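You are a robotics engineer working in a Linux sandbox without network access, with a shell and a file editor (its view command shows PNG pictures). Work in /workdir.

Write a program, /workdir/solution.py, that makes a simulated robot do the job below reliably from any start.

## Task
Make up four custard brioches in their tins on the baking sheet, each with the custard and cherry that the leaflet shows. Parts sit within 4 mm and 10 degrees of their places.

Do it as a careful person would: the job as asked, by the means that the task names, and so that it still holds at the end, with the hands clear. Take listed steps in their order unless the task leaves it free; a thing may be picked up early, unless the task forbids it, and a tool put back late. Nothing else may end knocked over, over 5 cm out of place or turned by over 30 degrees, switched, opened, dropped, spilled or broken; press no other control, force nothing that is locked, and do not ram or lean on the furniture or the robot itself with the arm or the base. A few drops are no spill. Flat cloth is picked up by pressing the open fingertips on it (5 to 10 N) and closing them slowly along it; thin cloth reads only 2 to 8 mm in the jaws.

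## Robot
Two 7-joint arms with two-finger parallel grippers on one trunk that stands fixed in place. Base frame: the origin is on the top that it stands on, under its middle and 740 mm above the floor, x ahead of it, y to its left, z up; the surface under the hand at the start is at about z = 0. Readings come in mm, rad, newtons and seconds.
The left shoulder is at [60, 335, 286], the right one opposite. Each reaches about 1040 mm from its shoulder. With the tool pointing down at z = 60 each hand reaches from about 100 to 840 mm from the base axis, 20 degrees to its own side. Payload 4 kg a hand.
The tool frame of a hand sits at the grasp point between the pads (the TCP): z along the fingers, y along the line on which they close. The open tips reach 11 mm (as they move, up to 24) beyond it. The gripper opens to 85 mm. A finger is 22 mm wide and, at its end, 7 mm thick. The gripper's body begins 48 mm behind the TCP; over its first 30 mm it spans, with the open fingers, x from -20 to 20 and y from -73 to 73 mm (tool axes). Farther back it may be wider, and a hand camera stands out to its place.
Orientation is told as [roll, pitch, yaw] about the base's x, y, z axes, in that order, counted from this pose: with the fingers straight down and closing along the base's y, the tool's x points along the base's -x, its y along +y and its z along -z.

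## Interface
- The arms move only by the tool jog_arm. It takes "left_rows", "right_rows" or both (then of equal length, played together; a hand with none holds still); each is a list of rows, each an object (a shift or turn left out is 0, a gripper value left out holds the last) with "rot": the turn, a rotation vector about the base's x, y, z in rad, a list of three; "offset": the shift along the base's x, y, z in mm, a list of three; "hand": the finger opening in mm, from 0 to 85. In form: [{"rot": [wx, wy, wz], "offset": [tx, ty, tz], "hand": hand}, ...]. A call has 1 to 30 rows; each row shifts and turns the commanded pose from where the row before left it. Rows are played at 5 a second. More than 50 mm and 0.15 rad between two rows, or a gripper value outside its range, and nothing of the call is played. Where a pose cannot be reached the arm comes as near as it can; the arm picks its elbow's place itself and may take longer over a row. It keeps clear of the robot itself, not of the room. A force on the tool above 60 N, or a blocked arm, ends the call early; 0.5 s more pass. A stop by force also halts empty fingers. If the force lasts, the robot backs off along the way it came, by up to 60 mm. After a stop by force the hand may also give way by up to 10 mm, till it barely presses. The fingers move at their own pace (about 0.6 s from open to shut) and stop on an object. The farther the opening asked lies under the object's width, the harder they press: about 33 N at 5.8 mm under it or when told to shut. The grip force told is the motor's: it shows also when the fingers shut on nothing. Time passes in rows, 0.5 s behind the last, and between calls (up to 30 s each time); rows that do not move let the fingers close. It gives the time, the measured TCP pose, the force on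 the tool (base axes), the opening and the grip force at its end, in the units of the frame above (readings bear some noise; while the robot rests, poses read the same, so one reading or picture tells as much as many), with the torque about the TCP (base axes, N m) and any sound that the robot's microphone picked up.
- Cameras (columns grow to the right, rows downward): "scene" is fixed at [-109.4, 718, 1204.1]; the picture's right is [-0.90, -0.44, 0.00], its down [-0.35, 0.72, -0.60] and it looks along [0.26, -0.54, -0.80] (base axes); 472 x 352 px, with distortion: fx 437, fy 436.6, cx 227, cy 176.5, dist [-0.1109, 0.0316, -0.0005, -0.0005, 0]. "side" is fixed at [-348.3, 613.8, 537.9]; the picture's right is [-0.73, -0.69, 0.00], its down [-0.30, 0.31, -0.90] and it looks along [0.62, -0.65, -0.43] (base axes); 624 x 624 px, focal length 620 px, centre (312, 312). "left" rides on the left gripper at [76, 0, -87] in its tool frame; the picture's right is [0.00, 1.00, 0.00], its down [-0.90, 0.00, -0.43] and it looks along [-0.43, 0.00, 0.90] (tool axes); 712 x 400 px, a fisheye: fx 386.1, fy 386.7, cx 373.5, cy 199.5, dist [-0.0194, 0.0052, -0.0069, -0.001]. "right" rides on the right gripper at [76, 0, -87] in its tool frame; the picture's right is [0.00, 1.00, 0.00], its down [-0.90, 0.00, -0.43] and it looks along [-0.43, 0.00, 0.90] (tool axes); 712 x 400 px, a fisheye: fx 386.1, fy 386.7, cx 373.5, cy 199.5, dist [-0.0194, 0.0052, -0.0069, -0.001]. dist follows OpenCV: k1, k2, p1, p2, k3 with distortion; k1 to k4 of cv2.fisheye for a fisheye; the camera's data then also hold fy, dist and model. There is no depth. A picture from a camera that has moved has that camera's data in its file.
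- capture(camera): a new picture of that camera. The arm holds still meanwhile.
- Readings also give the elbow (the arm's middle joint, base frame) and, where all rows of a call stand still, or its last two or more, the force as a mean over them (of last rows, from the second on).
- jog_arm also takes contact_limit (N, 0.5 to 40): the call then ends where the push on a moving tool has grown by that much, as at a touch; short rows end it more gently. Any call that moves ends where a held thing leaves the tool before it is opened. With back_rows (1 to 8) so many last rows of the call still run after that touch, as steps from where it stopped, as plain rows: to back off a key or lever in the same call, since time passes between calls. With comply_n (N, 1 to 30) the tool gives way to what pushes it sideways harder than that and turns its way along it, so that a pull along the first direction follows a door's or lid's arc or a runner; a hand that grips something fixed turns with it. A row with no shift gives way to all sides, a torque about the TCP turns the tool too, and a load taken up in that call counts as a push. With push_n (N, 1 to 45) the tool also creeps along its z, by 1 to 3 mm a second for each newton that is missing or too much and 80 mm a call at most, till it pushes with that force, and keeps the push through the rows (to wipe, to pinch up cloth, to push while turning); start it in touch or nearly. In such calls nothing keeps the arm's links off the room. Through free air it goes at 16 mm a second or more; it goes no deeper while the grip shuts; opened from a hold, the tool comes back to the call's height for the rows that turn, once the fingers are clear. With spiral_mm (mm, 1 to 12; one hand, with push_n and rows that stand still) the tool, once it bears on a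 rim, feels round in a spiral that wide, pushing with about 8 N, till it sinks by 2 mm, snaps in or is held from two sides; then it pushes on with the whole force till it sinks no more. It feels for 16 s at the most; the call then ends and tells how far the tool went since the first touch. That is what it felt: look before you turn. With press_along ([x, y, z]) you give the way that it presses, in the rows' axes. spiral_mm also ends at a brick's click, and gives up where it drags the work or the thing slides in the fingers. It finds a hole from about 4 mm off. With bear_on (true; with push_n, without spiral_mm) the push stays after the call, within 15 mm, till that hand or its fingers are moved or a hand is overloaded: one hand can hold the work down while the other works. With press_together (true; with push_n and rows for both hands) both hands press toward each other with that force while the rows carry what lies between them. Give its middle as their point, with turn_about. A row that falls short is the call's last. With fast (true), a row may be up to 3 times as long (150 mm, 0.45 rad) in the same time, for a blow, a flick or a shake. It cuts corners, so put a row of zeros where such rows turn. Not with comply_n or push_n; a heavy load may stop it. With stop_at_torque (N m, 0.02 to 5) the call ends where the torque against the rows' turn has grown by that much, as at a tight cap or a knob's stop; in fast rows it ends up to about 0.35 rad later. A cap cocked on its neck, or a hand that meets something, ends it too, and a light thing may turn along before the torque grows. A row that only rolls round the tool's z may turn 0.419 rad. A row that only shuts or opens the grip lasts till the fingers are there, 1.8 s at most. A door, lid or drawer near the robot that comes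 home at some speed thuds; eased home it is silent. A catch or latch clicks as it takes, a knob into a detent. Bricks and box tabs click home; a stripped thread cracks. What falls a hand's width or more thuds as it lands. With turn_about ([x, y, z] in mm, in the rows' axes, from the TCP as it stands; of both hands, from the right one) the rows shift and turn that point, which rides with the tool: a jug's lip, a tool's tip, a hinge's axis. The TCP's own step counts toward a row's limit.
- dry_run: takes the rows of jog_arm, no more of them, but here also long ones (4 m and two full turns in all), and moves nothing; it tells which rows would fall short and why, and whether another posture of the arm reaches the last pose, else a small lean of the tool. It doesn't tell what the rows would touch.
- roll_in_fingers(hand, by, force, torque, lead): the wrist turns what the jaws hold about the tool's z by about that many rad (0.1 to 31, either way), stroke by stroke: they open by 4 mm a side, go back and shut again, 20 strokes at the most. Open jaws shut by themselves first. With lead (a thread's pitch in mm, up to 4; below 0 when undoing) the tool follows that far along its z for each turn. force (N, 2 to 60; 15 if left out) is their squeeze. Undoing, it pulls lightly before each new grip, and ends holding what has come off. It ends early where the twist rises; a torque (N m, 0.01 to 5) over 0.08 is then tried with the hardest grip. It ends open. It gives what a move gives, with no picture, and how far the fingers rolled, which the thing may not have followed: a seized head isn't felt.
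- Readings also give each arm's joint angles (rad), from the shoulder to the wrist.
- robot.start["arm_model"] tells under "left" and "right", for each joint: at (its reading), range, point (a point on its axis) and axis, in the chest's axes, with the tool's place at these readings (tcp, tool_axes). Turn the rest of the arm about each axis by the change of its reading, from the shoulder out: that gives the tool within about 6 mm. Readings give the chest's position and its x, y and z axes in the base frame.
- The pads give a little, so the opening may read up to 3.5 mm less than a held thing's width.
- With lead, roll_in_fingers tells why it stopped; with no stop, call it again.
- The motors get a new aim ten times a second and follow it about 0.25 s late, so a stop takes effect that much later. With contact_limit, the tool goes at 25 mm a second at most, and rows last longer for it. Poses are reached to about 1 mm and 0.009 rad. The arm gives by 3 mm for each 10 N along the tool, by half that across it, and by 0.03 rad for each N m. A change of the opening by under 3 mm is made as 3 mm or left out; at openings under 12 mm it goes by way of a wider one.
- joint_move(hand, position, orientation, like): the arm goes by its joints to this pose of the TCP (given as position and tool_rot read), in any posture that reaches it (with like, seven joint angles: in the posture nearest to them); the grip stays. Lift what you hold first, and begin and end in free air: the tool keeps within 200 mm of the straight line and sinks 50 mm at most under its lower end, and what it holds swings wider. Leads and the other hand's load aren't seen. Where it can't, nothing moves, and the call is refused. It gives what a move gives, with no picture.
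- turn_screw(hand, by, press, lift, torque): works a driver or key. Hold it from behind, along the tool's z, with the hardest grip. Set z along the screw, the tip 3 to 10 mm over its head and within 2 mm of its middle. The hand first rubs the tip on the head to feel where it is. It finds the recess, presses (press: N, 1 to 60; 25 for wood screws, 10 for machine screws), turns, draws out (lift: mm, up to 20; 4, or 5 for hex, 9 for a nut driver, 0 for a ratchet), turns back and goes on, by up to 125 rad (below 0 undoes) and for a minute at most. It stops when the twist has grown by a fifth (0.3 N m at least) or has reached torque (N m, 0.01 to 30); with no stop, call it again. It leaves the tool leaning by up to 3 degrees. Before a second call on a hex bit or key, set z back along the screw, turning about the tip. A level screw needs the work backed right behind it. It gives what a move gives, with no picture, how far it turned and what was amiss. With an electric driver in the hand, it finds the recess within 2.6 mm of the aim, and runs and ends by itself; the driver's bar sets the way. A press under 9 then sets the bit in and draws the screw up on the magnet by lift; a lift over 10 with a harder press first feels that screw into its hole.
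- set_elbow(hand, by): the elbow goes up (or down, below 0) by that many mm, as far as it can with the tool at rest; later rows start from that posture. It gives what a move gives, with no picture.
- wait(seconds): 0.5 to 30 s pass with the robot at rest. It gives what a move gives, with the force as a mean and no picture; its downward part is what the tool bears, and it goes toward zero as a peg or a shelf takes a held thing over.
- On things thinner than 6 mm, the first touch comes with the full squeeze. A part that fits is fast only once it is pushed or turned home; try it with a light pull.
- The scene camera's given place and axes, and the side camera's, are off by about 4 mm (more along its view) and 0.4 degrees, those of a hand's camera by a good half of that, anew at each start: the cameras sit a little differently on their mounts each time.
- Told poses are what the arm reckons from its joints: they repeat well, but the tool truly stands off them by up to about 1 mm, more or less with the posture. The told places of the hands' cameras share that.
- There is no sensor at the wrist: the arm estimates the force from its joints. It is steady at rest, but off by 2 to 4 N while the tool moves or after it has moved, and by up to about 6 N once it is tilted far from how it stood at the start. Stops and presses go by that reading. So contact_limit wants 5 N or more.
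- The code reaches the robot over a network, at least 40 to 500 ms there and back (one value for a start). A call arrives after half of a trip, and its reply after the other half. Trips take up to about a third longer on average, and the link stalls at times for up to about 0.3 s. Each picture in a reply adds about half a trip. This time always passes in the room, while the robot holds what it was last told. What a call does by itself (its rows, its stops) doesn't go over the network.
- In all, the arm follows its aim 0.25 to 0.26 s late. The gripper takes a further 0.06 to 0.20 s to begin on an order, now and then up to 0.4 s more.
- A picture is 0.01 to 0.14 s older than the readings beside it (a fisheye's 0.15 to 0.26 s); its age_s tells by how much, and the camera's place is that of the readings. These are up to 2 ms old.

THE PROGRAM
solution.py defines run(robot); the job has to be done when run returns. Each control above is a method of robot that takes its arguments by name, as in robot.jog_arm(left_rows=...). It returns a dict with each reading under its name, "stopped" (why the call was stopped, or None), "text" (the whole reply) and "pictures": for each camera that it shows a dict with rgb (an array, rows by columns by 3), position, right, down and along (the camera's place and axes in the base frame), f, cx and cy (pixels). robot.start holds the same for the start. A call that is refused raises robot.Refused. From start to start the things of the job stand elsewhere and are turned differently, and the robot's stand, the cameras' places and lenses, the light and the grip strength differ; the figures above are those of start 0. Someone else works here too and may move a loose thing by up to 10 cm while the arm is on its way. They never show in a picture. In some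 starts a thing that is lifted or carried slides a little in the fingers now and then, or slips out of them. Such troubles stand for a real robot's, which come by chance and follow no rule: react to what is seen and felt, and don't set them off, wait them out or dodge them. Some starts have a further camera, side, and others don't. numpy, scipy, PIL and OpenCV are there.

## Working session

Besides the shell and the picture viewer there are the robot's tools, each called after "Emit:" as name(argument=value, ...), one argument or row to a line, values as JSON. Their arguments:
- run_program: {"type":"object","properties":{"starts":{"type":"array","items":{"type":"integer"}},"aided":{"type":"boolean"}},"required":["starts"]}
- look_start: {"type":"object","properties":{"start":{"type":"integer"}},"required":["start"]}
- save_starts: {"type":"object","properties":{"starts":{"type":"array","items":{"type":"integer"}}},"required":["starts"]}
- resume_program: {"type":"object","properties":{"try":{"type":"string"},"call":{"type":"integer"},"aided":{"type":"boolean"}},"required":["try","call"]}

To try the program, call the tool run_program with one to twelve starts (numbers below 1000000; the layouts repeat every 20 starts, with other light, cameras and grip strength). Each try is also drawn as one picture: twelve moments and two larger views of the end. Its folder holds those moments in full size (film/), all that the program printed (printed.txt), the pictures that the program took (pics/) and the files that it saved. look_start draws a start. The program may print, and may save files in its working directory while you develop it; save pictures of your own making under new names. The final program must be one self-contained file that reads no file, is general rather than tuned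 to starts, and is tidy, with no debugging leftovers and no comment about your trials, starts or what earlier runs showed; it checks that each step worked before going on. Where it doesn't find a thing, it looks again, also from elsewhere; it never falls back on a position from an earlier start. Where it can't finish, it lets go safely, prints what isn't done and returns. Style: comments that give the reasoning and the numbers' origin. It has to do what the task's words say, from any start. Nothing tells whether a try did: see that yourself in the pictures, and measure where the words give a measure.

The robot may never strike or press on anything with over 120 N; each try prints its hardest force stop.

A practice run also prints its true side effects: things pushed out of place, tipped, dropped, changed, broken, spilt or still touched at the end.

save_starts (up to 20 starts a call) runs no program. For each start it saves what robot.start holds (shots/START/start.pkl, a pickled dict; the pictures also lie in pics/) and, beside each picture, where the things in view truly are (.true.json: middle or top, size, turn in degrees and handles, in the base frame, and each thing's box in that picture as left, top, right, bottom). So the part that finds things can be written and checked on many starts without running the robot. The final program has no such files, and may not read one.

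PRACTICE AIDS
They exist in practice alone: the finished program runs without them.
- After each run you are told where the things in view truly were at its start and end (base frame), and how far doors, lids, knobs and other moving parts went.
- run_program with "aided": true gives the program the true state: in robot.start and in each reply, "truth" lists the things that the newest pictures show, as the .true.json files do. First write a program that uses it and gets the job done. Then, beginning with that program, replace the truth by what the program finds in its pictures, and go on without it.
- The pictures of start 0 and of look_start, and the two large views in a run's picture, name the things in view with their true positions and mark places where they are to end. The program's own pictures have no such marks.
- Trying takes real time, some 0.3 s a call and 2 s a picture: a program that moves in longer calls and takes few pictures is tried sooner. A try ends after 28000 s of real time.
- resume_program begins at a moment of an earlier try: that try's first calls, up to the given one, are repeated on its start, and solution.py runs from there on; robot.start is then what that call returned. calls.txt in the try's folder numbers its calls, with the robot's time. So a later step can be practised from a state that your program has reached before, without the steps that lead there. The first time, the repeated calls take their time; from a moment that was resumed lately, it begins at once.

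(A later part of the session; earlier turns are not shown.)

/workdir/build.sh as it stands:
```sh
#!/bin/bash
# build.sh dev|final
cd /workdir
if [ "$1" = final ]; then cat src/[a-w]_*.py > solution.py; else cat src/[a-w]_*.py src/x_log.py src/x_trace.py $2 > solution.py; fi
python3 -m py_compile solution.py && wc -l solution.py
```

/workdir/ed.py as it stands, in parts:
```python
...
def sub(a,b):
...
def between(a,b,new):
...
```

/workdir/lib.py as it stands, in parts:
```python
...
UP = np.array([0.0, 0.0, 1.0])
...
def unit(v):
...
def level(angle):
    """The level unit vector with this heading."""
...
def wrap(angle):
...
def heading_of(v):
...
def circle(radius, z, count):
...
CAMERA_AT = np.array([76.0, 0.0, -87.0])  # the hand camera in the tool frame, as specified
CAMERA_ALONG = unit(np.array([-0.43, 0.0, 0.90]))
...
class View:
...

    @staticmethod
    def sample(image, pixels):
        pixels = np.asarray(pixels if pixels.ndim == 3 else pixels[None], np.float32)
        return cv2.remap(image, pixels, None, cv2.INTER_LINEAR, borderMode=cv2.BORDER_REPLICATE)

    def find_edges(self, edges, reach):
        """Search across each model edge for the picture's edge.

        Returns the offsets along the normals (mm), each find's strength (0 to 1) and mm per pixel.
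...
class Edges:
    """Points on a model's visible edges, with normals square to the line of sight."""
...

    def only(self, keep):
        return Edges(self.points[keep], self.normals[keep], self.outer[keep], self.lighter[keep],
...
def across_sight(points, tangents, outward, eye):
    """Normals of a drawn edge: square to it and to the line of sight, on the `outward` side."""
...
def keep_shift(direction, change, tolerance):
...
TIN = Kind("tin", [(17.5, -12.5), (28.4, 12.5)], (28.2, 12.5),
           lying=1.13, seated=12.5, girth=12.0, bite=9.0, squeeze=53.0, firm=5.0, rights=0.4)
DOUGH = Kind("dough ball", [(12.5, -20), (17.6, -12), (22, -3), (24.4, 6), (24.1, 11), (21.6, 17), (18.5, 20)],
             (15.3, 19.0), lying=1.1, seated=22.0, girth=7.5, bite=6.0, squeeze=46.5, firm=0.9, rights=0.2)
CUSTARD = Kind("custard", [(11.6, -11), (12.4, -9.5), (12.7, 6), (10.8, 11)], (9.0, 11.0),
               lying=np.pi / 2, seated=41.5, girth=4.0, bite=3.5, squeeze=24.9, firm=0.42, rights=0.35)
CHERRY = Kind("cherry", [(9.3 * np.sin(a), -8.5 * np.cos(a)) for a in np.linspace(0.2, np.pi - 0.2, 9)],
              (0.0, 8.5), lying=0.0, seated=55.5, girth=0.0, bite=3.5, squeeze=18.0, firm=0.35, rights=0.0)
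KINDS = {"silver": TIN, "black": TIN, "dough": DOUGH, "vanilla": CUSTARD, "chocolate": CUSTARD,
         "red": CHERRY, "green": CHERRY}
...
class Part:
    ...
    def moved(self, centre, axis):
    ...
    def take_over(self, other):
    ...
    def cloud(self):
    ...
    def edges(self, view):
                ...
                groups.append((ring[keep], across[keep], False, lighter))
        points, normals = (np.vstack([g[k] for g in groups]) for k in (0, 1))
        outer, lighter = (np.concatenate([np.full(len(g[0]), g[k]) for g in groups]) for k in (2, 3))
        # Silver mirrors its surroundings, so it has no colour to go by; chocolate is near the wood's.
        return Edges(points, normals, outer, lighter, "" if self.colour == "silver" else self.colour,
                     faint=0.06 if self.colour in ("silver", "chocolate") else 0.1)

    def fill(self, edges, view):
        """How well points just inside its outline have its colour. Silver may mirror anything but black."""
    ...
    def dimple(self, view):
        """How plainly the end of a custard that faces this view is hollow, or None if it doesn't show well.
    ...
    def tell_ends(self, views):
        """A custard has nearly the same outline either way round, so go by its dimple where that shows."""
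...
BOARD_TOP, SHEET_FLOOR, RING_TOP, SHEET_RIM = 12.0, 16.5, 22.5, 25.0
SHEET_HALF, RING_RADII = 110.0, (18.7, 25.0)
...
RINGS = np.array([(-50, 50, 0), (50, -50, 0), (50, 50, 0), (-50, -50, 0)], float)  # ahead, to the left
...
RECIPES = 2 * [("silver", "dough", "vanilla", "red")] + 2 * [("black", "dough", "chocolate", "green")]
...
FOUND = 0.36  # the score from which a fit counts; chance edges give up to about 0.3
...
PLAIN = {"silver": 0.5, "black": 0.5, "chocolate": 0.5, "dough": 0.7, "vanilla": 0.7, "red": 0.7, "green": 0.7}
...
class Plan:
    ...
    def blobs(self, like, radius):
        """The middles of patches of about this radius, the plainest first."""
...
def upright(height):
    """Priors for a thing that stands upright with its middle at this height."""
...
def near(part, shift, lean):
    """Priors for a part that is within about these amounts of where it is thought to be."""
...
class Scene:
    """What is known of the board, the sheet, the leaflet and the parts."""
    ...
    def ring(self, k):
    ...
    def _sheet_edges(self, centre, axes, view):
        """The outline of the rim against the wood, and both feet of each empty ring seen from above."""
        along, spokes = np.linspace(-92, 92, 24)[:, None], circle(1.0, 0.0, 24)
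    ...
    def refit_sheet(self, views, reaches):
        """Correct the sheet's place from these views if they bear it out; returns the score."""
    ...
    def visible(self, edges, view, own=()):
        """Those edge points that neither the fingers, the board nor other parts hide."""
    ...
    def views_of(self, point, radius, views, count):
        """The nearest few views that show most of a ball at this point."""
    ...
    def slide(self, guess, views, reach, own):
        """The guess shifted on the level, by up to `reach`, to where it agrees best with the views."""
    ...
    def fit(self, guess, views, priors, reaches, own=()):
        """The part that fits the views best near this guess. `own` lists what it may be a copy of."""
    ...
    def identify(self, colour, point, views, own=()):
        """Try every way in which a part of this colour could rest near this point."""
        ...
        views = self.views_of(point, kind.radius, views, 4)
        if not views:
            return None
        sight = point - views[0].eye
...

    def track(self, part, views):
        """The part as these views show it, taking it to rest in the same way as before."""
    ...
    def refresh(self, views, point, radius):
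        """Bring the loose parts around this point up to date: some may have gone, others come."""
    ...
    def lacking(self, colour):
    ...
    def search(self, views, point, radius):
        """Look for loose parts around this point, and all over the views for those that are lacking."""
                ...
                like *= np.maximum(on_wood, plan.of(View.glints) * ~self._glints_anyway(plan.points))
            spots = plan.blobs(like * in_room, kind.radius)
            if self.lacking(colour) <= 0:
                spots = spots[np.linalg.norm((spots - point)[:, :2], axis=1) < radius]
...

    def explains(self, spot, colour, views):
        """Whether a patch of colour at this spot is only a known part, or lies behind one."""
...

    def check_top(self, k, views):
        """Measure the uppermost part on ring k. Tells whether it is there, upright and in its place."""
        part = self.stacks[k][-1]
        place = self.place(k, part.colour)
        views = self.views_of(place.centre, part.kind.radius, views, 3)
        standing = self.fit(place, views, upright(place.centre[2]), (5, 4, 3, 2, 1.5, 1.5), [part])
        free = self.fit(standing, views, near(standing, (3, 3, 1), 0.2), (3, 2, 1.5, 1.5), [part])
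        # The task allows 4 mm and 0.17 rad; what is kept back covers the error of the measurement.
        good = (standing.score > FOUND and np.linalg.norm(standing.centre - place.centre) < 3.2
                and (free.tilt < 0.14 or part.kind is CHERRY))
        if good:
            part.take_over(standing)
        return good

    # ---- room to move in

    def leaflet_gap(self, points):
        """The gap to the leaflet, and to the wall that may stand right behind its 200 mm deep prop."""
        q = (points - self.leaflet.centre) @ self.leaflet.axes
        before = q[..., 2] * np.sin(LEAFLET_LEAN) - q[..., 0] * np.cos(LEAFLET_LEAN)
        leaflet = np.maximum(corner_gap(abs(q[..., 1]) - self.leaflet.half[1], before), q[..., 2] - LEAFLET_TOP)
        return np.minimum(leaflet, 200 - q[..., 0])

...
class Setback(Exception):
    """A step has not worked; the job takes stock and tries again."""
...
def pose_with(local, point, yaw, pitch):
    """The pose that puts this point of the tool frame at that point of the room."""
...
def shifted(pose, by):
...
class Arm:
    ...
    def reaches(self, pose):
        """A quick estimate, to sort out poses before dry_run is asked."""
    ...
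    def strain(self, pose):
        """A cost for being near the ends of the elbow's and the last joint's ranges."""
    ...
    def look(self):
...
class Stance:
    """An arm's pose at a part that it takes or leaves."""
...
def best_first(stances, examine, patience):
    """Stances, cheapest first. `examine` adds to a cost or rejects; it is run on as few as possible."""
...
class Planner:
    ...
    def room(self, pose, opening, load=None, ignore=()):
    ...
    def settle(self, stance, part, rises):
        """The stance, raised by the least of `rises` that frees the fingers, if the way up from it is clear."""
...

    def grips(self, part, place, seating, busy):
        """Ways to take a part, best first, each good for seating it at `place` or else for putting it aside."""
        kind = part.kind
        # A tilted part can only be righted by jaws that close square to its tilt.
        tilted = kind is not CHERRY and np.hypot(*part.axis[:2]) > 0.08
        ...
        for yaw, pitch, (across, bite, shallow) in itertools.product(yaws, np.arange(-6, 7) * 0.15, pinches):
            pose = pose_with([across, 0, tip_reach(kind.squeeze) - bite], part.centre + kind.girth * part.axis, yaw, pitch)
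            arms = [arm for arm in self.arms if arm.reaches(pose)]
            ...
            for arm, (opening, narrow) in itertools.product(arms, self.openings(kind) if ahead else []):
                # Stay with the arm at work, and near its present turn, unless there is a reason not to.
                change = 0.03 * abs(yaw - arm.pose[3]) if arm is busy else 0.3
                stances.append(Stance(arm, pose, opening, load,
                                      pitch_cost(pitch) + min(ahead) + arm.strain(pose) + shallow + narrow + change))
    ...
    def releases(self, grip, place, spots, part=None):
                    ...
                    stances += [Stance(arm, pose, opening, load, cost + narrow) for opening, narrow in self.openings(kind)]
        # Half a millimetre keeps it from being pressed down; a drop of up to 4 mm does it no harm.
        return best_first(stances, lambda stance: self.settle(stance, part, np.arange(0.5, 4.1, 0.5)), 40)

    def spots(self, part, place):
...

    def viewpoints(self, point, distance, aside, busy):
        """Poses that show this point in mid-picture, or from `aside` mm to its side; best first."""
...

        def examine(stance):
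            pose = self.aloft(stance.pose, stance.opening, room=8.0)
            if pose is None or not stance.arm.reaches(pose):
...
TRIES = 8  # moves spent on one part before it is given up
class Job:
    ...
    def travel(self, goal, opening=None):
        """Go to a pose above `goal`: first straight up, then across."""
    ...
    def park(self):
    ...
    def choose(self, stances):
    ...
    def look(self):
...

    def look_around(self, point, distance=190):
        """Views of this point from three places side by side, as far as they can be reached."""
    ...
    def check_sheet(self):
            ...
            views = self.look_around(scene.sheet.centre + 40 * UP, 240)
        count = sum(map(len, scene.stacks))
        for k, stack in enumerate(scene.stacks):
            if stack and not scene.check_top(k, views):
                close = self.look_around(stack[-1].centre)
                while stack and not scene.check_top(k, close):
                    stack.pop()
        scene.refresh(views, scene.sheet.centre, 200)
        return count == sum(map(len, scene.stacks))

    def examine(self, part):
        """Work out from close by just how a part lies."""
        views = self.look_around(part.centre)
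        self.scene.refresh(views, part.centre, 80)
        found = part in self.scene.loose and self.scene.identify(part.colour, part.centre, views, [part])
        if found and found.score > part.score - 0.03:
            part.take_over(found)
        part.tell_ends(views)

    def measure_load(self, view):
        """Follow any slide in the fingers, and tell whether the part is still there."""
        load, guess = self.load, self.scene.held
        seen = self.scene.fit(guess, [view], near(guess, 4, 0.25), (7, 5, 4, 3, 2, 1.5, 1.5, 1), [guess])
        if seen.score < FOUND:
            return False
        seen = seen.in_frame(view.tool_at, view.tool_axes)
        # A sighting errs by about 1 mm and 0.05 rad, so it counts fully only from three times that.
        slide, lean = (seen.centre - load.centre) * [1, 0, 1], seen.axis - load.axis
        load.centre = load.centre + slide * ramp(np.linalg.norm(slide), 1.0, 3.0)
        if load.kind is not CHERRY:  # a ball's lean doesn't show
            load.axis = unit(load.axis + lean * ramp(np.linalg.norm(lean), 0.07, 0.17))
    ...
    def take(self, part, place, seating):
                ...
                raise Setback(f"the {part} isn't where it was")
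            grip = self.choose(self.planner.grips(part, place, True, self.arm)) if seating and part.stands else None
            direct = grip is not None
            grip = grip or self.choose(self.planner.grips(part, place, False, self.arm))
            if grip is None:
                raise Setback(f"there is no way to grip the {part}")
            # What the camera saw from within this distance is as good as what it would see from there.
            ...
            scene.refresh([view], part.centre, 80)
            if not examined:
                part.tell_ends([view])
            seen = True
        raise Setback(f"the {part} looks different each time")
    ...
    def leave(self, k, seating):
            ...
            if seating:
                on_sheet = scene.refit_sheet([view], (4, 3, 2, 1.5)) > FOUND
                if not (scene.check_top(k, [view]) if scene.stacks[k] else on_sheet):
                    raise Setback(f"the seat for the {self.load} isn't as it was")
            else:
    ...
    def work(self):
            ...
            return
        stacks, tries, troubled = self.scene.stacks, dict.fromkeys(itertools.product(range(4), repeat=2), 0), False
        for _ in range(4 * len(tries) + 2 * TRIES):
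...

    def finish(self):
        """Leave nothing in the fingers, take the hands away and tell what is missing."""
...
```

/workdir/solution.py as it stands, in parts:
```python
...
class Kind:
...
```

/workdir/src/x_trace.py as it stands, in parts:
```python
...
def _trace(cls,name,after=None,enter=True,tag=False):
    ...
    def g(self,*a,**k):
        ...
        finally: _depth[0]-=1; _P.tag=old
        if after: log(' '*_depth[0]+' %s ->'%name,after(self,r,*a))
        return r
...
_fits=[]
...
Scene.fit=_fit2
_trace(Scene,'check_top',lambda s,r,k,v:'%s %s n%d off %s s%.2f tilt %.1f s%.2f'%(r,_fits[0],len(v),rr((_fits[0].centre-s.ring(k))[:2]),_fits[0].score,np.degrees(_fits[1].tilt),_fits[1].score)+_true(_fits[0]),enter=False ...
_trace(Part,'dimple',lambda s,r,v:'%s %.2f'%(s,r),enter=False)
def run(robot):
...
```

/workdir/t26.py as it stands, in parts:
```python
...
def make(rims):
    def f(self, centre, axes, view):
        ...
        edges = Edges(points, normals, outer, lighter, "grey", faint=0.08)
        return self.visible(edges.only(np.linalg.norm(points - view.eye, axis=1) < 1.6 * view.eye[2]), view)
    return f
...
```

```bash
cd /workdir && python3 - <<'EOF'
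from ed import sub,between
between('''        """The outline of the rim against the wood''','''        return self.visible(edges.only(np.linalg.norm(points - view.eye''','''        """Both edges of the rim's bright top, and both feet of each empty ring seen from above."""
        along, spokes = np.linspace(-92, 92, 24)[:, None], circle(1.0, 0.0, 24)
        groups = []
        for outward in circle(1.0, 0.0, 4) @ axes.T:
            side = np.cross(UP, outward)
            # Seen from inside, that top lies between the dark wall and the wood.
            if (view.eye - centre) @ outward < SHEET_HALF + 20:
                for half, outer, lighter in ((SHEET_HALF, True, 0), (SHEET_HALF - 2.6, False, 1)):
                    points = centre + half * outward + along * side + (SHEET_RIM - 1) * UP
                    groups.append((points, across_sight(points, side, np.tile(outward, (24, 1)), view.eye), outer, lighter))
        for middle, stack in zip(centre + RINGS @ axes.T, self.stacks):
            if not stack and unit(view.eye - middle)[2] > 0.8:
                for radius in RING_RADII:
                    points = middle + radius * spokes + (SHEET_FLOOR + 1) * UP
                    groups.append((points, across_sight(points, np.cross(UP, spokes), spokes, view.eye), False, 0))
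        edges = Edges.joined(groups, "grey", faint=0.08)
''')
sub("edges.only(np.linalg.norm(points - view.eye, axis=1) < 1.6","edges.only(np.linalg.norm(edges.points - view.eye, axis=1) < 1.6")
sub('''    def only(self, keep):''','''    @staticmethod
    def joined(groups, colour, faint):
        """From groups of (points, normals, outer, lighter), the last two given once for a group."""
        points, normals = (np.vstack([group[k] for group in groups]) for k in (0, 1))
        outer, lighter = (np.concatenate([np.full(len(group[0]), group[k]) for group in groups]) for k in (2, 3))
        return Edges(points, normals, outer, lighter, colour, faint)

    def only(self, keep):''')
between('''        points, normals = (np.vstack([g[k] for g in groups]) for k in (0, 1))''','''    def fill(self''','''        # Silver mirrors its surroundings, so it has no colour to go by; chocolate is near the wood's.
        return Edges.joined(groups, "" if self.colour == "silver" else self.colour,
                            faint=0.06 if self.colour in ("silver", "chocolate") else 0.1)

''')

# perched parts
sub('''    def track(self, part, views):''','''    def perched(self, place, views):
        """The best fit to a part that has come down on this place askew or off its middle."""
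        kind = place.kind
        tilts = [] if kind is CHERRY else itertools.product((0.45, kind.lying), np.arange(8) * np.pi / 4)
        axes = [UP] + [np.cos(tilt) * UP + np.sin(tilt) * level(heading) for tilt, heading in tilts]
        axes += [-UP] if kind in (TIN, DOUGH) else []
        rough = [self.slide(place.moved(place.centre + rise * UP, axis), views, 16, ()) for axis in axes for rise in (0, 5, 10)]
        rough.sort(key=lambda part: -part.score)
        part = max((self.fit(guess, views, near(guess, 4, 0.2), (4, 3, 2, 1.5, 1.5)) for guess in rough[:5]),
                   key=lambda part: part.score)
        part.tell_ends(views)
        return part

    def covered(self, k):
        return any(np.linalg.norm((part.centre - self.ring(k))[:2]) < 25 for part in self.loose)

    def track(self, part, views):''')
sub('''            spots = plan.blobs(like * in_room, kind.radius)
''','''            self._search_seats(colour, views)
            spots = plan.blobs(like * in_room, kind.radius)
''')
sub('''    def explains(self, spot, colour, views):''','''    def _search_seats(self, colour, views):
        """What is lacking may lie on any ring that waits for its kind. It takes two views to tell how high."""
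        for k, (stack, recipe) in enumerate(zip(self.stacks, RECIPES)):
            place = self.place(k, colour)
            waits = [KINDS[due] for due in recipe[len(stack):][:1]] == [place.kind]
            if waits and self.lacking(colour) > 0 and any(self.stacks) and not self.covered(k):
                showing = self.views_of(place.centre, place.kind.radius, views, 3)
                part = len(showing) > 1 and self.perched(place, showing)
                if part and part.score > PLAIN[colour] - 0.05:
                    self.loose.append(part)

    def explains(self, spot, colour, views):''')
between('''    def check_top(self, k, views):''','''    # ---- room to move in''','''    def check_top(self, k, views):
        """Measure the uppermost part on ring k. Tells whether it is there, upright and in its place."""
        part = self.stacks[k][-1]
        place = self.place(k, part.colour)
        views = self.views_of(place.centre, part.kind.radius, views, 3)
        seen = self.fit(place, views, upright(place.centre[2]), (5, 4, 3, 2, 1.5, 1.5), [part])
        seen.tell_ends([] if self.held else views)
        off = np.linalg.norm(seen.centre - place.centre)
        # The task allows 4 mm and 0.17 rad. One view can only catch what is plainly wrong; several
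        # measure to about 0.5 mm and 0.03 rad, and that much is kept back.
        good = seen.score > FOUND and seen.stands and off < (3.5 if len(views) > 1 else 4.5)
        if good and len(views) > 1 and part.kind is not CHERRY:
            good = self.fit(seen, views, near(seen, (3, 3, 1), 0.2), (3, 2, 1.5, 1.5), [part]).tilt < 0.14
        if good:
            part.take_over(seen)
        return good

    def stack_holds(self, k, views):
        """Whether these views bear out what is listed for ring k, as far as it can be seen."""
        return not self.stacks[k] or self.covered(k) or self.check_top(k, views)

''')
between('''        count = sum(map(len, scene.stacks))
        for k, stack''','''    def measure_load''','''        count = sum(map(len, scene.stacks))
        scene.refresh(views, scene.sheet.centre, 200)
        for k, stack in enumerate(scene.stacks):
            if not scene.stack_holds(k, views):
                close = self.look_around(stack[-1].centre)
                while not scene.stack_holds(k, close):
                    stack.pop()
                    scene.search(close + views, scene.ring(k), 60)
        return count == sum(map(len, scene.stacks))

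    def examine(self, part):
        """Work out from close by just how a part lies."""
        scene = self.scene
        views = self.look_around(part.centre)
        scene.refresh(views, part.centre, 80)
        if part not in scene.loose:
            return
        found = scene.identify(part.colour, part.centre, views, [part])
        if found and found.score > part.score - 0.03:
            if part.kind is CUSTARD and found.axis @ part.axis < 0:  # its outline doesn't tell its ends
                found.axis = -found.axis
            part.take_over(found)
        if part.kind is CUSTARD and abs(part.axis[2]) < 0.7:  # lying, it shows an end only to a low camera
            yaws = heading_of(part.axis) + np.arange(-2, 3) * np.pi
            views += self.look_from(self.planner.viewpoints(part.centre, 160, 0, self.arm, yaws, (-0.6, -0.45)))
            part.take_over(scene.track(part, views[-3:]))
        part.tell_ends(views)

''')
between('''    def look_around(self''','''        if not views:
            raise Setback("there is nowhere''','''    def look_from(self, viewpoints):
        """The view from the best of these viewpoints, in a list that is empty if none can be reached."""
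        stance = self.choose(viewpoints)
        if stance is None:
            return []
        self.travel(stance.pose, stance.opening)
        return [self.look()]

    def look_around(self, point, distance=190):
        """Views of this point from three places side by side, as far as they can be reached."""
        views = []
        for aside in (-70, 0, 70):
            views += self.look_from(self.planner.viewpoints(point, distance, aside, self.arm))
''')
between('''    def viewpoints(self''','''        def examine(stance):
            pose = self.aloft''','''    def viewpoints(self, point, distance, aside, busy, yaws=np.arange(-8, 9) * np.pi / 8, pitches=(0.2, 0, 0.4, 0.6, 0.8)):
        """Poses that show this point in mid-picture, or from `aside` mm to its side; best first."""
        aim = CAMERA_AT + distance * CAMERA_ALONG + [0, aside, 0]
        stances = []
        for arm, yaw, pitch in itertools.product(self.arms, yaws, pitches):
            pose = pose_with(aim, point, yaw, pitch)
            if arm.reaches(pose):
                change = 0.3 * abs(yaw - arm.pose[3]) if arm is busy else 1.0
                stances.append(Stance(arm, pose, 85.0, None, arm.strain(pose) + 2 * abs(pitch - pitches[0]) + change))

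''')
# in-hand sighting
sub('''        seen = self.scene.fit(guess, [view], near(guess, 4, 0.25), (7, 5, 4, 3, 2, 1.5, 1.5, 1), [guess])
''','''        sight = unit(guess.centre - view.eye)

        def priors(centre, axes):  # one view hardly shows how far away a thing is
            return near(guess, 4, 0.25)(centre, axes) + [keep_shift(sight, (guess.centre - centre) @ sight, 0.5)]

        seen = self.scene.fit(guess, [view], priors, (7, 5, 4, 3, 2, 1.5, 1.5, 1), [guess])
''')
# seat check
sub('''                on_sheet = scene.refit_sheet([view], (4, 3, 2, 1.5)) > FOUND
                if not (scene.check_top(k, [view]) if scene.stacks[k] else on_sheet):
''','''                if not (scene.check_top(k, [view]) if scene.stacks[k] else scene.refit_sheet([view], (4, 3, 2, 1.5)) > FOUND):
''')
# grips: habit, upturned custard, margins
sub('''    def grips(self, part, place, seating, busy):
        """Ways to take a part, best first, each good for seating it at `place` or else for putting it aside."""
        kind = part.kind
''','''    def grips(self, part, place, seating, busy, habit):
        """Ways to take a part, best first, each good for seating it at `place` or else for putting it aside.

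        `habit` is the cost of each radian that the busy arm has to turn for it; the other arm counts as ten.
        """
        kind = part.kind
        # A custard is about as wide all along, so upside down it is taken by its foot.
        waist = part.centre + kind.girth * (UP if kind is CUSTARD and part.tilt > 2.5 else part.axis)
''')
sub("part.centre + kind.girth * part.axis, yaw, pitch)","waist, yaw, pitch)")
sub('''                # Stay with the arm at work, and near its present turn, unless there is a reason not to.
                change = 0.03 * abs(yaw - arm.pose[3]) if arm is busy else 0.3
''','''                change = habit * (np.linalg.norm((pose - arm.pose)[3:]) if arm is busy else 10)
''')
sub('''            grip = self.choose(self.planner.grips(part, place, True, self.arm)) if seating and part.stands else None
            direct = grip is not None
            grip = grip or self.choose(self.planner.grips(part, place, False, self.arm))
''','''            habit = 3.0 if seen else 0.03  # once it has looked, the hand stays as it is if it can
            grip = seating and part.stands and self.choose(self.planner.grips(part, place, True, self.arm, habit))
            direct = bool(grip)
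            grip = grip or self.choose(self.planner.grips(part, place, False, self.arm, habit))
''')
sub('''            if grip is None:
                raise Setback(f"there is no way to grip''','''            if not grip:
                raise Setback(f"there is no way to grip''')
sub('''            if not examined:
                part.tell_ends([view])
''','''            if part in scene.loose and not examined:
                part.tell_ends([view])
''')
sub('''        # Half a millimetre keeps it from being pressed down; a drop of up to 4 mm does it no harm.
        return best_first(stances, lambda stance: self.settle(stance, part, np.arange(0.5, 4.1, 0.5)), 40)
''','''        # Half a millimetre keeps it from being pressed down, and a drop of up to 5 mm does it no harm.
        # While it is yet to be taken, some of that is kept back for what the grip may turn out to be.
        rises = np.arange(0.5, 3.1 if part and place else 5.1, 0.5)
        return best_first(stances, lambda stance: self.settle(stance, part, rises), 40)
''')
between('''        stacks, tries, troubled = ''','''    def finish(self)''','''        stacks, tries = self.scene.stacks, dict.fromkeys(itertools.product(range(4), repeat=2), 0)
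        troubled, current = False, 0
        for _ in range(4 * len(tries) + 2 * TRIES):
            # The leaflet's order: all tins, all dough, all custard, all cherries, each the silver ones first.
            due = [(layer, k) for (layer, k), count in tries.items() if len(stacks[k]) == layer and count < TRIES]
            layer, k = due[0] if due else (4, 0)
            try:
                if troubled:
                    self.recover(k)
                elif layer > current:  # each layer is looked over before the next one hides it
                    if self.check_sheet():
                        current = layer
                        if not due:
                            return
                else:
                    current = layer
                    tries[layer, k] += 1
                    if not self.arm.elbow_out:
                        self.park()
                    self.advance(k)
                troubled = False
            except Setback as setback:
                print(f"Taking stock: {setback}.")
                troubled = bool(self.grip) or not troubled

''')
sub("""_trace(Scene,'check_top',lambda s,r,k,v:'%s %s n%d off %s s%.2f tilt %.1f s%.2f'%(r,_fits[0],len(v),rr((_fits[0].centre-s.ring(k))[:2]),_fits[0].score,np.degrees(_fits[1].tilt),_fits[1].score)+_true(_fits[0]),enter=False)
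_trace(Part,'dimple',lambda s,r,v:'%s %.2f'%(s,r),enter=False)""","""_ct=Scene.check_top
def _ct2(s,k,v):
    del _fits[:]; return _ct(s,k,v)
Scene.check_top=_ct2
_trace(Scene,'check_top',lambda s,r,k,v:'%s %s n%d off %s s%.2f tilt %.1f s%.2f'%(r,_fits[0],len(v),rr((_fits[0].centre-s.ring(k))[:2]),_fits[0].score,np.degrees(_fits[-1].tilt),_fits[-1].score)+_true(_fits[0]),enter=False)
_trace(Scene,'perched',lambda s,r,*a:_fmt(r)+_true(r),enter=False)
_trace(Part,'tell_ends',lambda s,r,v:_fmt(s)+_true(s)+' '+' '.join('%.2f/%+.2f'%(-9 if s.dimple(w) is None else s.dimple(w),unit(w.eye-s.centre)@s.axis) for w in v) if s.kind is CUSTARD else '',enter=False)""")
sub("        if after: log(' '*_depth[0]+' %s ->'%name,after(self,r,*a))","        txt=after and after(self,r,*a)\n        if txt: log(' '*_depth[0]+' %s ->'%name,txt)")
EOF
./build.sh dev; cat t16.py
```

```text
1968 solution.py
# offline planner test on surveyed scenes
from tt import *
import sys,pickle
from scipy.spatial.transform import Rotation
def scene_of(run):
    f='cache_%s.pkl'%run.split('/')[-1]
    if os.path.exists(f): return pickle.load(open(f,'rb'))
    V=[e['v'] for e in views(run,keep=lambda e:e['tag'].startswith('survey'))]
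    S=Scene();S.find_furniture(V);S.search(V,np.zeros(3),1e4);pickle.dump(S,open(f,'wb'));return S
def setpose(R,a,p):
    R[a.name+'_position']=p[:3];R[a.name+'_tool_rot']=Rotation.from_matrix(attitude(p)@DOWN_AXES).as_euler('xyz');a.yaw=p[3]
if __name__=='__main__':
  for run in (sorted(glob.glob('runs/007_start*'))+RUNS)[int(sys.argv[1])::2]:
    S=scene_of(run);R={};arms=[Arm(None,R,n) for n in('left','right')]
    for a in arms: setpose(R,a,a.rest)
    P=Planner(S,arms);busy=arms[0];print(run[-3:],len(S.loose));t0=time.time()
    for layer in range(4):
        for k in range(4):
            col=RECIPES[k][layer];place=S.place(k,col)
            part=min((p for p in S.loose if p.colour==col),key=lambda p:(not p.stands,np.linalg.norm(p.centre-place.centre)))
            for it in range(4):
                t=time.time();seating=part.stands
                g=next(P.grips(part,place,True,busy),None) if seating else None
                if g is None: seating=False;g=next(P.grips(part,place,False,busy),None)
                if g is None: print('   NO GRIP',part,part.centre.round(),part.axis.round(2));S.loose.remove(part);break
                r=next(P.releases(g,place if seating else None,[] if seating else P.spots(part,place),part))
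                if g.arm is not busy: setpose(R,busy,busy.rest);busy=g.arm
                r1=P.route(g.arm,g.arm.pose,g.pose,g.opening);S.loose.remove(part);r2=P.route(g.arm,g.pose,r.pose,part.kind.squeeze,g.load)
                if not seating or g.cost>1.5 or not r1 or not r2: print('   %-17s %s t%3d %s %-5s yaw %5.2f p %5.2f o %d -> %s yaw %5.2f p %5.2f cost %.1f %s %s %.1fs'%(part,part.centre.round().astype(int),np.degrees(part.tilt),'seat' if seating else 'spot',g.arm.name,*g.pose[3:],g.opening,r.pose[:3].round().astype(int),*r.pose[3:],g.cost,r1 and len(r1),r2 and len(r2),time.time()-t))
                new=g.load.out_of_frame(r.pose[:3],attitude(r.pose));setpose(R,busy,P.aloft(r.pose,r.opening))
                if seating: S.stacks[k].append(place);break
                if new.tilt<.5: new.axis=UP.copy()
                else: new.axis=np.cos(new.kind.lying)*UP+np.sin(new.kind.lying)*unit(new.axis*[1,1,0])
                new.centre[2]=BOARD_TOP+new.kind.depth(new.axis);part=new;S.loose.append(part)
    print('   total %.0fs'%(time.time()-t0))
```

```bash
cd /workdir
diff <(cat old/src_019/[a-w]_*.py) <(cat src/[a-w]_*.py) | grep -c '^[<>]'; grep -n "def perched\|def stack_holds\|def look_from\|habit\|def joined" src/*.py | cut -c1-140; python3 -m pyflakes solution.py 2>/dev/null | head
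cat > t27.py <<'EOF'
# offline: can a tipped part be righted from anywhere round the board?
from t16 import *
def right(S,P,arms,R,part,place):
    busy=arms[0];out=[]
    for a in arms: setpose(R,a,a.rest)
    for it in range(5):
        g=next(P.grips(part,place,True,busy,.03),None) if part.stands else None
        if g: return out,True
        g=next(P.grips(part,place,False,busy,.03),None)
        if g is None: return out,False
        r=next(P.releases(g,None,P.spots(part,place),part))
        new=g.load.out_of_frame(r.pose[:3],attitude(r.pose));busy=g.arm
        out.append('%s p%.2f>%.2f t%d'%(g.arm.name[0],g.pose[4],r.pose[4],np.degrees(new.tilt)))
        new.axis=UP.copy() if new.tilt<.5 else np.cos(new.kind.lying)*UP+np.sin(new.kind.lying)*unit(new.axis*[1,1,0])
        new.centre[2]=BOARD_TOP+new.kind.depth(new.axis);part.take_over(new)
    return out,False
if __name__=='__main__':
  rng=np.random.default_rng(int(sys.argv[1]));colour=sys.argv[2];tilt=eval(sys.argv[3]);bad=0;N=int(sys.argv[4])
  runs=sorted(glob.glob('runs/007_start*'));moves=[]
  for n in range(N):
    S=scene_of(runs[n%len(runs)]);R={};arms=[Arm(None,R,x) for x in('left','right')];P=Planner(S,arms);kind=KINDS[colour]
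    layer=[TIN,DOUGH,CUSTARD,CHERRY].index(kind)
    S.loose=[p for p in S.loose if [TIN,DOUGH,CUSTARD,CHERRY].index(p.kind)>=layer]
    for k in range(4): S.stacks[k]=[S.place(k,c) for c in RECIPES[k][:layer]]
    while True:
        axis=np.cos(tilt)*UP+np.sin(tilt)*level(rng.uniform(0,6.3))
        c=np.array([rng.uniform(130,560),rng.uniform(-620,620),0]);o=S.board.outside(c)
        if not (kind.radius+1<o<kind.radius+25 if len(sys.argv)<6 else o<-kind.radius) or S.sheet.outside(c)<35: continue
        c[2]=S.ground(c)+kind.depth(axis);part=Part(colour,c,axis,.8)
        if min(p.gap(c) for p in S.loose)>kind.radius+8 and S.leaflet_gap(c)>40: break
    S.loose.append(part);t=time.time();at=c.round();az=np.degrees(heading_of(axis))
    out,ok=right(S,P,arms,R,part,S.place(2,colour));bad+=not ok;moves.append(len(out))
    if not ok or n<3: print(runs[n%len(runs)][-3:],at,'az%d'%az,'edge %.0f'%o,ok,out,'%.1fs'%(time.time()-t))
  print(colour,sys.argv[3],'bad',bad,'of',N,'moves',np.bincount(moves))
EOF
(timeout 500 python3 t27.py 0 chocolate np.pi 24 > o0 &  timeout 500 python3 t27.py 1 chocolate np.pi/2 40 > o1; wait); cat o0 o1
```

```text
213
src/b_view.py:241:    def joined(groups, colour, faint):
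src/d_scene.py:327:    def perched(self, place, views):
src/d_scene.py:450:    def stack_holds(self, k, views):
src/f_plan.py:120:    def grips(self, part, place, seating, busy, habit):
src/f_plan.py:123:        `habit` is the cost of each radian that the busy arm has to turn for it; the other arm counts as ten.
src/f_plan.py:142:                change = habit * (np.linalg.norm((pose - arm.pose)[3:]) if arm is busy else 10)
src/g_job.py:88:    def look_from(self, viewpoints):
src/g_job.py:203:            habit = 3.0 if seen else 0.03  # once it has looked, the hand stays as it is if it can
src/g_job.py:204:            grip = seating and part.stands and self.choose(self.planner.grips(part, place, True, self.arm, habit))
src/g_job.py:206:            grip = grip or self.choose(self.planner.grips(part, place, False, self.arm, habit))
100 [144. 285.  11.] az-50 edge 37 True ['l p0.90>-0.67 t90', 'l p0.90>-0.50 t10'] 2.3s
101 [ 507. -547.   11.] az86 edge 20 True ['r p-0.60>0.89 t94', 'r p-0.45>0.77 t20'] 1.0s
102 [528. 308.  11.] az-14 edge 19 True ['l p-0.60>0.89 t94', 'l p-0.45>0.77 t20'] 1.1s
114 [150. 384.  11.] az164 edge 32 False ['l p0.90>-0.67 t89', 'r p0.15>0.15 t90', 'r p0.15>0.15 t89', 'r p0.15>0.15 t90', 'r p0.15>0.15 t89'] 1.6s
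chocolate np.pi bad 1 of 24 moves [ 0  0 23  0  0  1]
100 [ 539. -441.   13.] az-175 edge 27 True ['r p-0.45>0.77 t20'] 0.6s
101 [133. 181.  13.] az98 edge 38 True ['r p0.00>0.00 t90', 'r p-0.30>0.92 t20'] 0.9s
102 [405. 378.  13.] az77 edge 20 True ['l p0.75>-0.47 t20'] 0.6s
114 [ 398. -475.   13.] az-25 edge 14 False [] 0.1s
115 [ 152. -358.   13.] az23 edge 16 False [] 0.2s
104 [148. 405.  13.] az-1 edge 17 False [] 0.1s
107 [ 161. -528.   13.] az63 edge 18 False [] 0.1s
114 [145. 335.  13.] az85 edge 36 False [] 0.2s
107 [ 154. -340.   13.] az-76 edge 25 False [] 0.2s
102 [161. 287.  13.] az-51 edge 20 False [] 0.2s
chocolate np.pi/2 bad 7 of 40 moves [ 7 23 10]
```

```bash
cd /workdir && python3 - <<'EOF'
import glob,re
# how tipped parts lie relative to the board's edge in the surveyed layouts
from t16 import *
for run in sorted(glob.glob('runs/007_start*'))+RUNS:
    S=scene_of(run)
    for p in S.loose:
        if p.tilt>0.2 and p.kind is not CHERRY: print(run[-3:],p,p.centre.round(),'t%d'%np.degrees(p.tilt),'edge %.0f'%S.board.outside(p.centre),'az-out %d'%np.degrees(wrap(heading_of(p.axis)-S.board.outward(p.centre))))
EOF
```

```text
100 silver tin [165.  40.  19.] t24 edge 16 az-out -2
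101 black tin [522. 236.  21.] t63 edge 21 az-out -4
101 chocolate custard [ 286. -584.   13.] t90 edge 29 az-out 6
102 silver tin [166. -39.  19.] t26 edge 15 az-out 3
102 dough ball [366. 385.  21.] t61 edge 27 az-out -3
103 silver tin [166. 113.  19.] t27 edge 13 az-out 2
104 silver tin [485. 197.  20.] t32 edge 11 az-out 0
104 chocolate custard [ 287. -563.   13.] t90 edge 31 az-out 12
107 black tin [ 168. -165.   19.] t31 edge 11 az-out 1
109 silver tin [280. 425.  19.] t24 edge 13 az-out 3
109 black tin [163. 103.  18.] t23 edge 18 az-out 2
114 dough ball [ 158. -227.   21.] t62 edge 23 az-out 6
114 chocolate custard [148.  25.  13.] t88 edge 33 az-out -1
115 silver tin [394. 478.  18.] t23 edge 16 az-out 0
115 dough ball [ 258. -486.   21.] t62 edge 30 az-out -1
115 dough ball [528. 310.  21.] t64 edge 19 az-out 0
117 black tin [515. 191.  21.] t65 edge 23 az-out 0
118 silver tin [480. 368.  21.] t64 edge 19 az-out 7
118 chocolate custard [ 350. -441.   13.] t89 edge 30 az-out -4
t21 black tin [521. 238.  21.] t64 edge 21 az-out -3
t21 chocolate custard [ 286. -584.   13.] t90 edge 29 az-out 5
t26 black tin [401. 281.  20.] t65 edge 22 az-out -3
t26 chocolate custard [ 162. -325.   13.] t89 edge 17 az-out 0
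t28 black tin [155. -19.  21.] t64 edge 19 az-out -8
t28 dough ball [ 338. -636.   21.] t63 edge 25 az-out -2
t31 silver tin [ 158. -150.   21.] t64 edge 22 az-out 4
t31 silver tin [365. 324.  19.] t25 edge 16 az-out 0
t31 black tin [164.   4.  18.] t23 edge 17 az-out 0
t31 dough ball [ 158. -344.   21.] t62 edge 22 az-out 0
t33 dough ball [ 150. -290.   21.] t63 edge 31 az-out 4
t33 dough ball [447. 389.  21.] t62 edge 30 az-out -3
t33 dough ball [ 406. -592.   21.] t63 edge 28 az-out 0
t33 chocolate custard [ 166. -369.   13.] t90 edge 16 az-out -173
t36 dough ball [509. 330.  21.] t64 edge 19 az-out 0
```

```bash
cd /workdir && cat > t28.py <<'EOF'
# offline: realistic tipped parts all round the board's edge
from t27 import *
CASES={'cus':('chocolate',np.pi/2,(15,34)),'cus-':('chocolate',-np.pi/2,(15,34)),'cusup':('chocolate',np.pi,(14,36)),'cus0':('chocolate',0,(14,30)),'tin':('black',1.13,(19,24)),'prop':('silver',None,(11,18)),'dough':('dough',1.1,(19,32))}
def case(name,n):
    rng=np.random.default_rng(n);colour,tilt,span=CASES[name];kind=KINDS[colour]
    runs=sorted(glob.glob('runs/007_start*'));run=runs[n%len(runs)]
    S=scene_of(run);layer=[TIN,DOUGH,CUSTARD,CHERRY].index(kind)
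    S.loose=[p for p in S.loose if [TIN,DOUGH,CUSTARD,CHERRY].index(p.kind)>=layer]
    for k in range(4): S.stacks[k]=[S.place(k,c) for c in RECIPES[k][:layer]]
    while True:
        c=np.array([rng.uniform(130,560),rng.uniform(-660,660),0]);o=S.board.outside(c)
        q=abs((c-S.board.centre)@S.board.axes)[:2]-S.board.half
        if not span[0]<o<span[1] or q.min()>-20 or S.sheet.outside(c)<45: continue
        t=np.radians(np.interp(o,(11,18),(32,23))) if tilt is None else tilt
        axis=np.cos(t)*UP+np.sin(t)*level(S.board.outward(c)+rng.normal(0,.07))
        c[2]=kind.depth(axis);part=Part(colour,c,axis,.8)
        if min(p.gap(c) for p in S.loose)>kind.radius+15 and S.leaflet_gap(part.cloud()).min()>3: break
    S.loose.append(part);R={};arms=[Arm(None,R,x) for x in('left','right')]
    return run,S,Planner(S,arms),arms,R,part,o
if __name__=='__main__':
  for name in sys.argv[2:]:
    bad=0;moves=[]
    for n in range(int(sys.argv[1])):
        run,S,P,arms,R,part,o=case(name,n);at=part.centre.round();az=np.degrees(heading_of(part.axis));lg=S.leaflet_gap(part.cloud()).min()
        out,ok=right(S,P,arms,R,part,S.place(2,part.colour));bad+=not ok;moves.append(len(out))
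        if not ok: print('  ',n,run[-3:],at,'az%d'%az,'edge %.0f leaflet %.0f'%(o,lg),out[:3],flush=True)
    print(name,'bad',bad,'moves',np.bincount(moves),flush=True)
EOF
(timeout 560 python3 t28.py 48 cus cus- cusup cus0 > o0 &  timeout 560 python3 t28.py 48 tin prop dough > o1; wait); cat o0 o1
```

```text
   6 107 [ 151. -386.   13.] az-174 edge 28 leaflet 333 ['r p0.60>0.60 t89', 'r p0.15>0.15 t90', 'r p0.15>0.15 t90']
   21 115 [ 136. -406.   13.] az177 edge 31 leaflet 394 ['r p0.60>0.60 t89', 'l p0.15>0.15 t90', 'l p0.15>0.15 t90']
   25 101 [ 131. -405.   13.] az-176 edge 30 leaflet 384 ['r p0.60>0.60 t90', 'r p0.15>0.15 t90', 'r p0.15>0.15 t90']
   31 109 [ 152. -427.   13.] az-175 edge 29 leaflet 382 ['r p0.60>0.60 t90', 'r p0.15>0.15 t90', 'r p0.15>0.15 t90']
   38 102 [ 154. -407.   13.] az177 edge 27 leaflet 346 ['r p0.60>0.60 t89', 'r p0.15>0.15 t90', 'r p0.15>0.15 t90']
cus bad 5 moves [ 0 26 16  1  0  5]
cus- bad 0 moves [ 0 48]
   11 118 [475. 485.  11.] az0 edge 14 leaflet 196 []
   20 114 [153. 406.  11.] az-177 edge 29 leaflet 370 ['l p0.90>-0.67 t89', 'r p0.15>0.15 t90', 'r p0.15>0.15 t89']
cusup bad 2 moves [ 1  0 46  0  0  1]
   29 105 [ 140. -346.   11.] az0 edge 26 leaflet 356 []
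cus0 bad 1 moves [47  1]
tin bad 0 moves [ 0 40  8]
   12 100 [203. 370.  20.] az92 edge 11 leaflet 378 []
prop bad 1 moves [ 1 47]
dough bad 0 moves [ 0 35 13]
```

```bash
cd /workdir && cat > t29.py <<'EOF'
# why is there no grip?
from t28 import *
import collections
name,n=sys.argv[1],int(sys.argv[2])
run,S,P,arms,R,part,o=case(name,n)
for a in arms: setpose(R,a,a.rest)
print(part,part.centre.round(),part.axis.round(2),[(str(p),p.centre.round()) for p in S.loose if p is not part and np.linalg.norm(p.centre-part.centre)<170])
why=collections.Counter();old=Planner.settle
def settle(self,st,pt,rises):
    r=old(self,st,pt,rises)
    if len(rises)==1:
        rooms=[self.room(st.pose,op,ignore=[pt]) for op in (st.load.kind.squeeze,st.opening)]
        col=[self.room(shifted(st.pose,h*UP),st.opening) for h in (9,20,35,55)]
        k=(st.arm.name,round(wrap(st.pose[3]),1),round(st.pose[4],2))
        best[k]=max(best.get(k,(-99,)),(round(min(min(rooms)-1.2,min(col)-3),1),np.round(rooms+col,1).tolist(),st.arm.reaches(shifted(st.pose,55*UP)),bool(r)))
    return r
best={};Planner.settle=settle
print(next(P.grips(part,S.place(2,part.colour),False,arms[0],.03),None))
for k,v in sorted(best.items(),key=lambda kv:-kv[1][0])[:10]: print(k,v)
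EOF
python3 t29.py prop 12; python3 t29.py cusup 11; python3 t29.py cus0 29
```

```text
silver tin [203. 370.  20.] [-0.02  0.52  0.85] [('silver tin', array([269., 357.,  25.]))]
None
('left', np.float64(1.6), np.float64(0.9)) (np.float64(-0.7), [6.1, 0.5, 4.0, 9.5, 22.4, 41.8], np.True_, False)
('left', np.float64(-1.5), np.float64(-0.9)) (np.float64(-0.7), [6.1, 0.5, 4.0, 9.5, 22.4, 41.8], np.True_, False)
('left', np.float64(1.6), np.float64(0.75)) (np.float64(-1.1), [6.2, 0.1, 4.3, 11.1, 24.0, 41.8], np.True_, False)
('left', np.float64(-1.5), np.float64(-0.75)) (np.float64(-1.1), [6.2, 0.1, 4.3, 11.1, 24.0, 41.8], np.True_, False)
('left', np.float64(1.6), np.float64(0.6)) (np.float64(-1.7), [5.3, -0.5, 4.5, 12.6, 25.7, 37.2], np.True_, False)
('left', np.float64(-1.5), np.float64(-0.6)) (np.float64(-1.7), [5.3, -0.5, 4.5, 12.6, 25.7, 37.2], np.True_, False)
('right', np.float64(-1.5), np.float64(0.15)) (np.float64(-1.8), [5.2, -0.3, 1.2, 7.4, 19.7, 19.7], np.True_, False)
('right', np.float64(1.6), np.float64(-0.15)) (np.float64(-1.8), [5.2, -0.3, 1.2, 7.4, 19.7, 19.7], np.True_, False)
('right', np.float64(-1.5), np.float64(0.3)) (np.float64(-1.8), [4.5, -0.6, 1.7, 7.0, 19.6, 19.6], np.True_, False)
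('right', np.float64(1.6), np.float64(-0.3)) (np.float64(-1.8), [4.5, -0.6, 1.7, 7.0, 19.5, 19.5], np.True_, False)
chocolate custard [475. 485.  11.] [ 0.  0. -1.] []
None
('left', np.float64(-2.4), np.float64(-0.6)) (np.float64(-1.8), [0.1, -0.6, 6.1, 16.7, 21.1, 21.1], np.True_, False)
('left', np.float64(0.8), np.float64(0.6)) (np.float64(-1.8), [0.1, -0.6, 6.1, 16.7, 21.1, 21.1], np.True_, False)
('left', np.float64(2.4), np.float64(-0.6)) (np.float64(-2.3), [0.1, -1.1, 4.1, 9.7, 21.1, 21.1], np.True_, False)
('left', np.float64(2.9), np.float64(0.75)) (np.float64(-2.7), [-1.5, -1.2, 3.0, 8.8, 20.4, 39.6], np.True_, False)
('left', np.float64(0.3), np.float64(-0.6)) (np.float64(-2.7), [-0.4, -1.5, 3.1, 14.1, 24.2, 41.8], np.True_, False)
('left', np.float64(2.9), np.float64(0.9)) (np.float64(-3.1), [-1.3, -1.9, 3.2, 7.2, 17.5, 36.7], np.True_, False)
('left', np.float64(2.1), np.float64(-0.6)) (np.float64(-3.4), [-0.7, -2.2, 6.8, 17.5, 27.7, 45.6], np.True_, False)
('left', np.float64(1.8), np.float64(-0.6)) (np.float64(-3.9), [-2.7, -2.2, 6.8, 17.5, 27.7, 45.6], np.True_, False)
('left', np.float64(1.0), np.float64(0.75)) (np.float64(-4.5), [-1.0, -3.3, 5.4, 16.4, 26.4, 43.0], np.True_, False)
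('left', np.float64(-2.1), np.float64(-0.6)) (np.float64(-4.5), [-2.0, -3.3, 5.6, 16.6, 26.5, 44.3], np.True_, False)
chocolate custard [ 140. -346.   11.] [0. 0. 1.] [('red cherry', array([ 224., -270.,   20.])), ('green cherry', array([ 224., -205.,   20.])), ('green cherry', array([ 284., -269.,   20.]))]
None
('left', np.float64(0.8), np.float64(0.45)) (np.float64(-9.1), [-6.1, -6.1, -6.1, -6.1, -6.1, -6.1], np.True_, False)
('left', np.float64(0.5), np.float64(0.45)) (np.float64(-12.9), [-9.9, -9.9, -9.9, -9.9, -9.9, -9.9], np.True_, False)
('left', np.float64(0.3), np.float64(0.45)) (np.float64(-16.8), [-13.8, -13.8, -13.8, -13.8, -13.8, -13.8], np.True_, False)
('left', np.float64(1.0), np.float64(0.45)) (np.float64(-18.1), [-15.1, -15.1, -15.1, -15.1, -15.1, -15.1], np.True_, False)
('left', np.float64(-2.4), np.float64(-0.15)) (np.float64(-18.7), [-15.7, -15.7, -15.7, -15.7, -15.7, -15.7], np.True_, False)
('left', np.float64(-2.1), np.float64(-0.3)) (np.float64(-23.7), [-20.7, -20.7, -20.7, -20.7, -20.7, -20.7], np.True_, False)
('left', np.float64(-3.1), np.float64(-0.15)) (np.float64(-23.9), [-20.9, -20.9, -20.9, -20.9, -20.9, -20.9], np.True_, False)
('left', np.float64(2.9), np.float64(-0.15)) (np.float64(-23.9), [-20.9, -20.9, -20.9, -20.9, -20.9, -20.9], False, False)
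('left', np.float64(0.5), np.float64(0.3)) (np.float64(-24.2), [-21.2, -21.2, -21.2, -21.2, -21.2, -21.2], np.True_, False)
('left', np.float64(2.1), np.float64(0.0)) (np.float64(-28.2), [-25.2, -25.2, -25.2, -25.2, -25.2, -25.2], np.True_, False)
```

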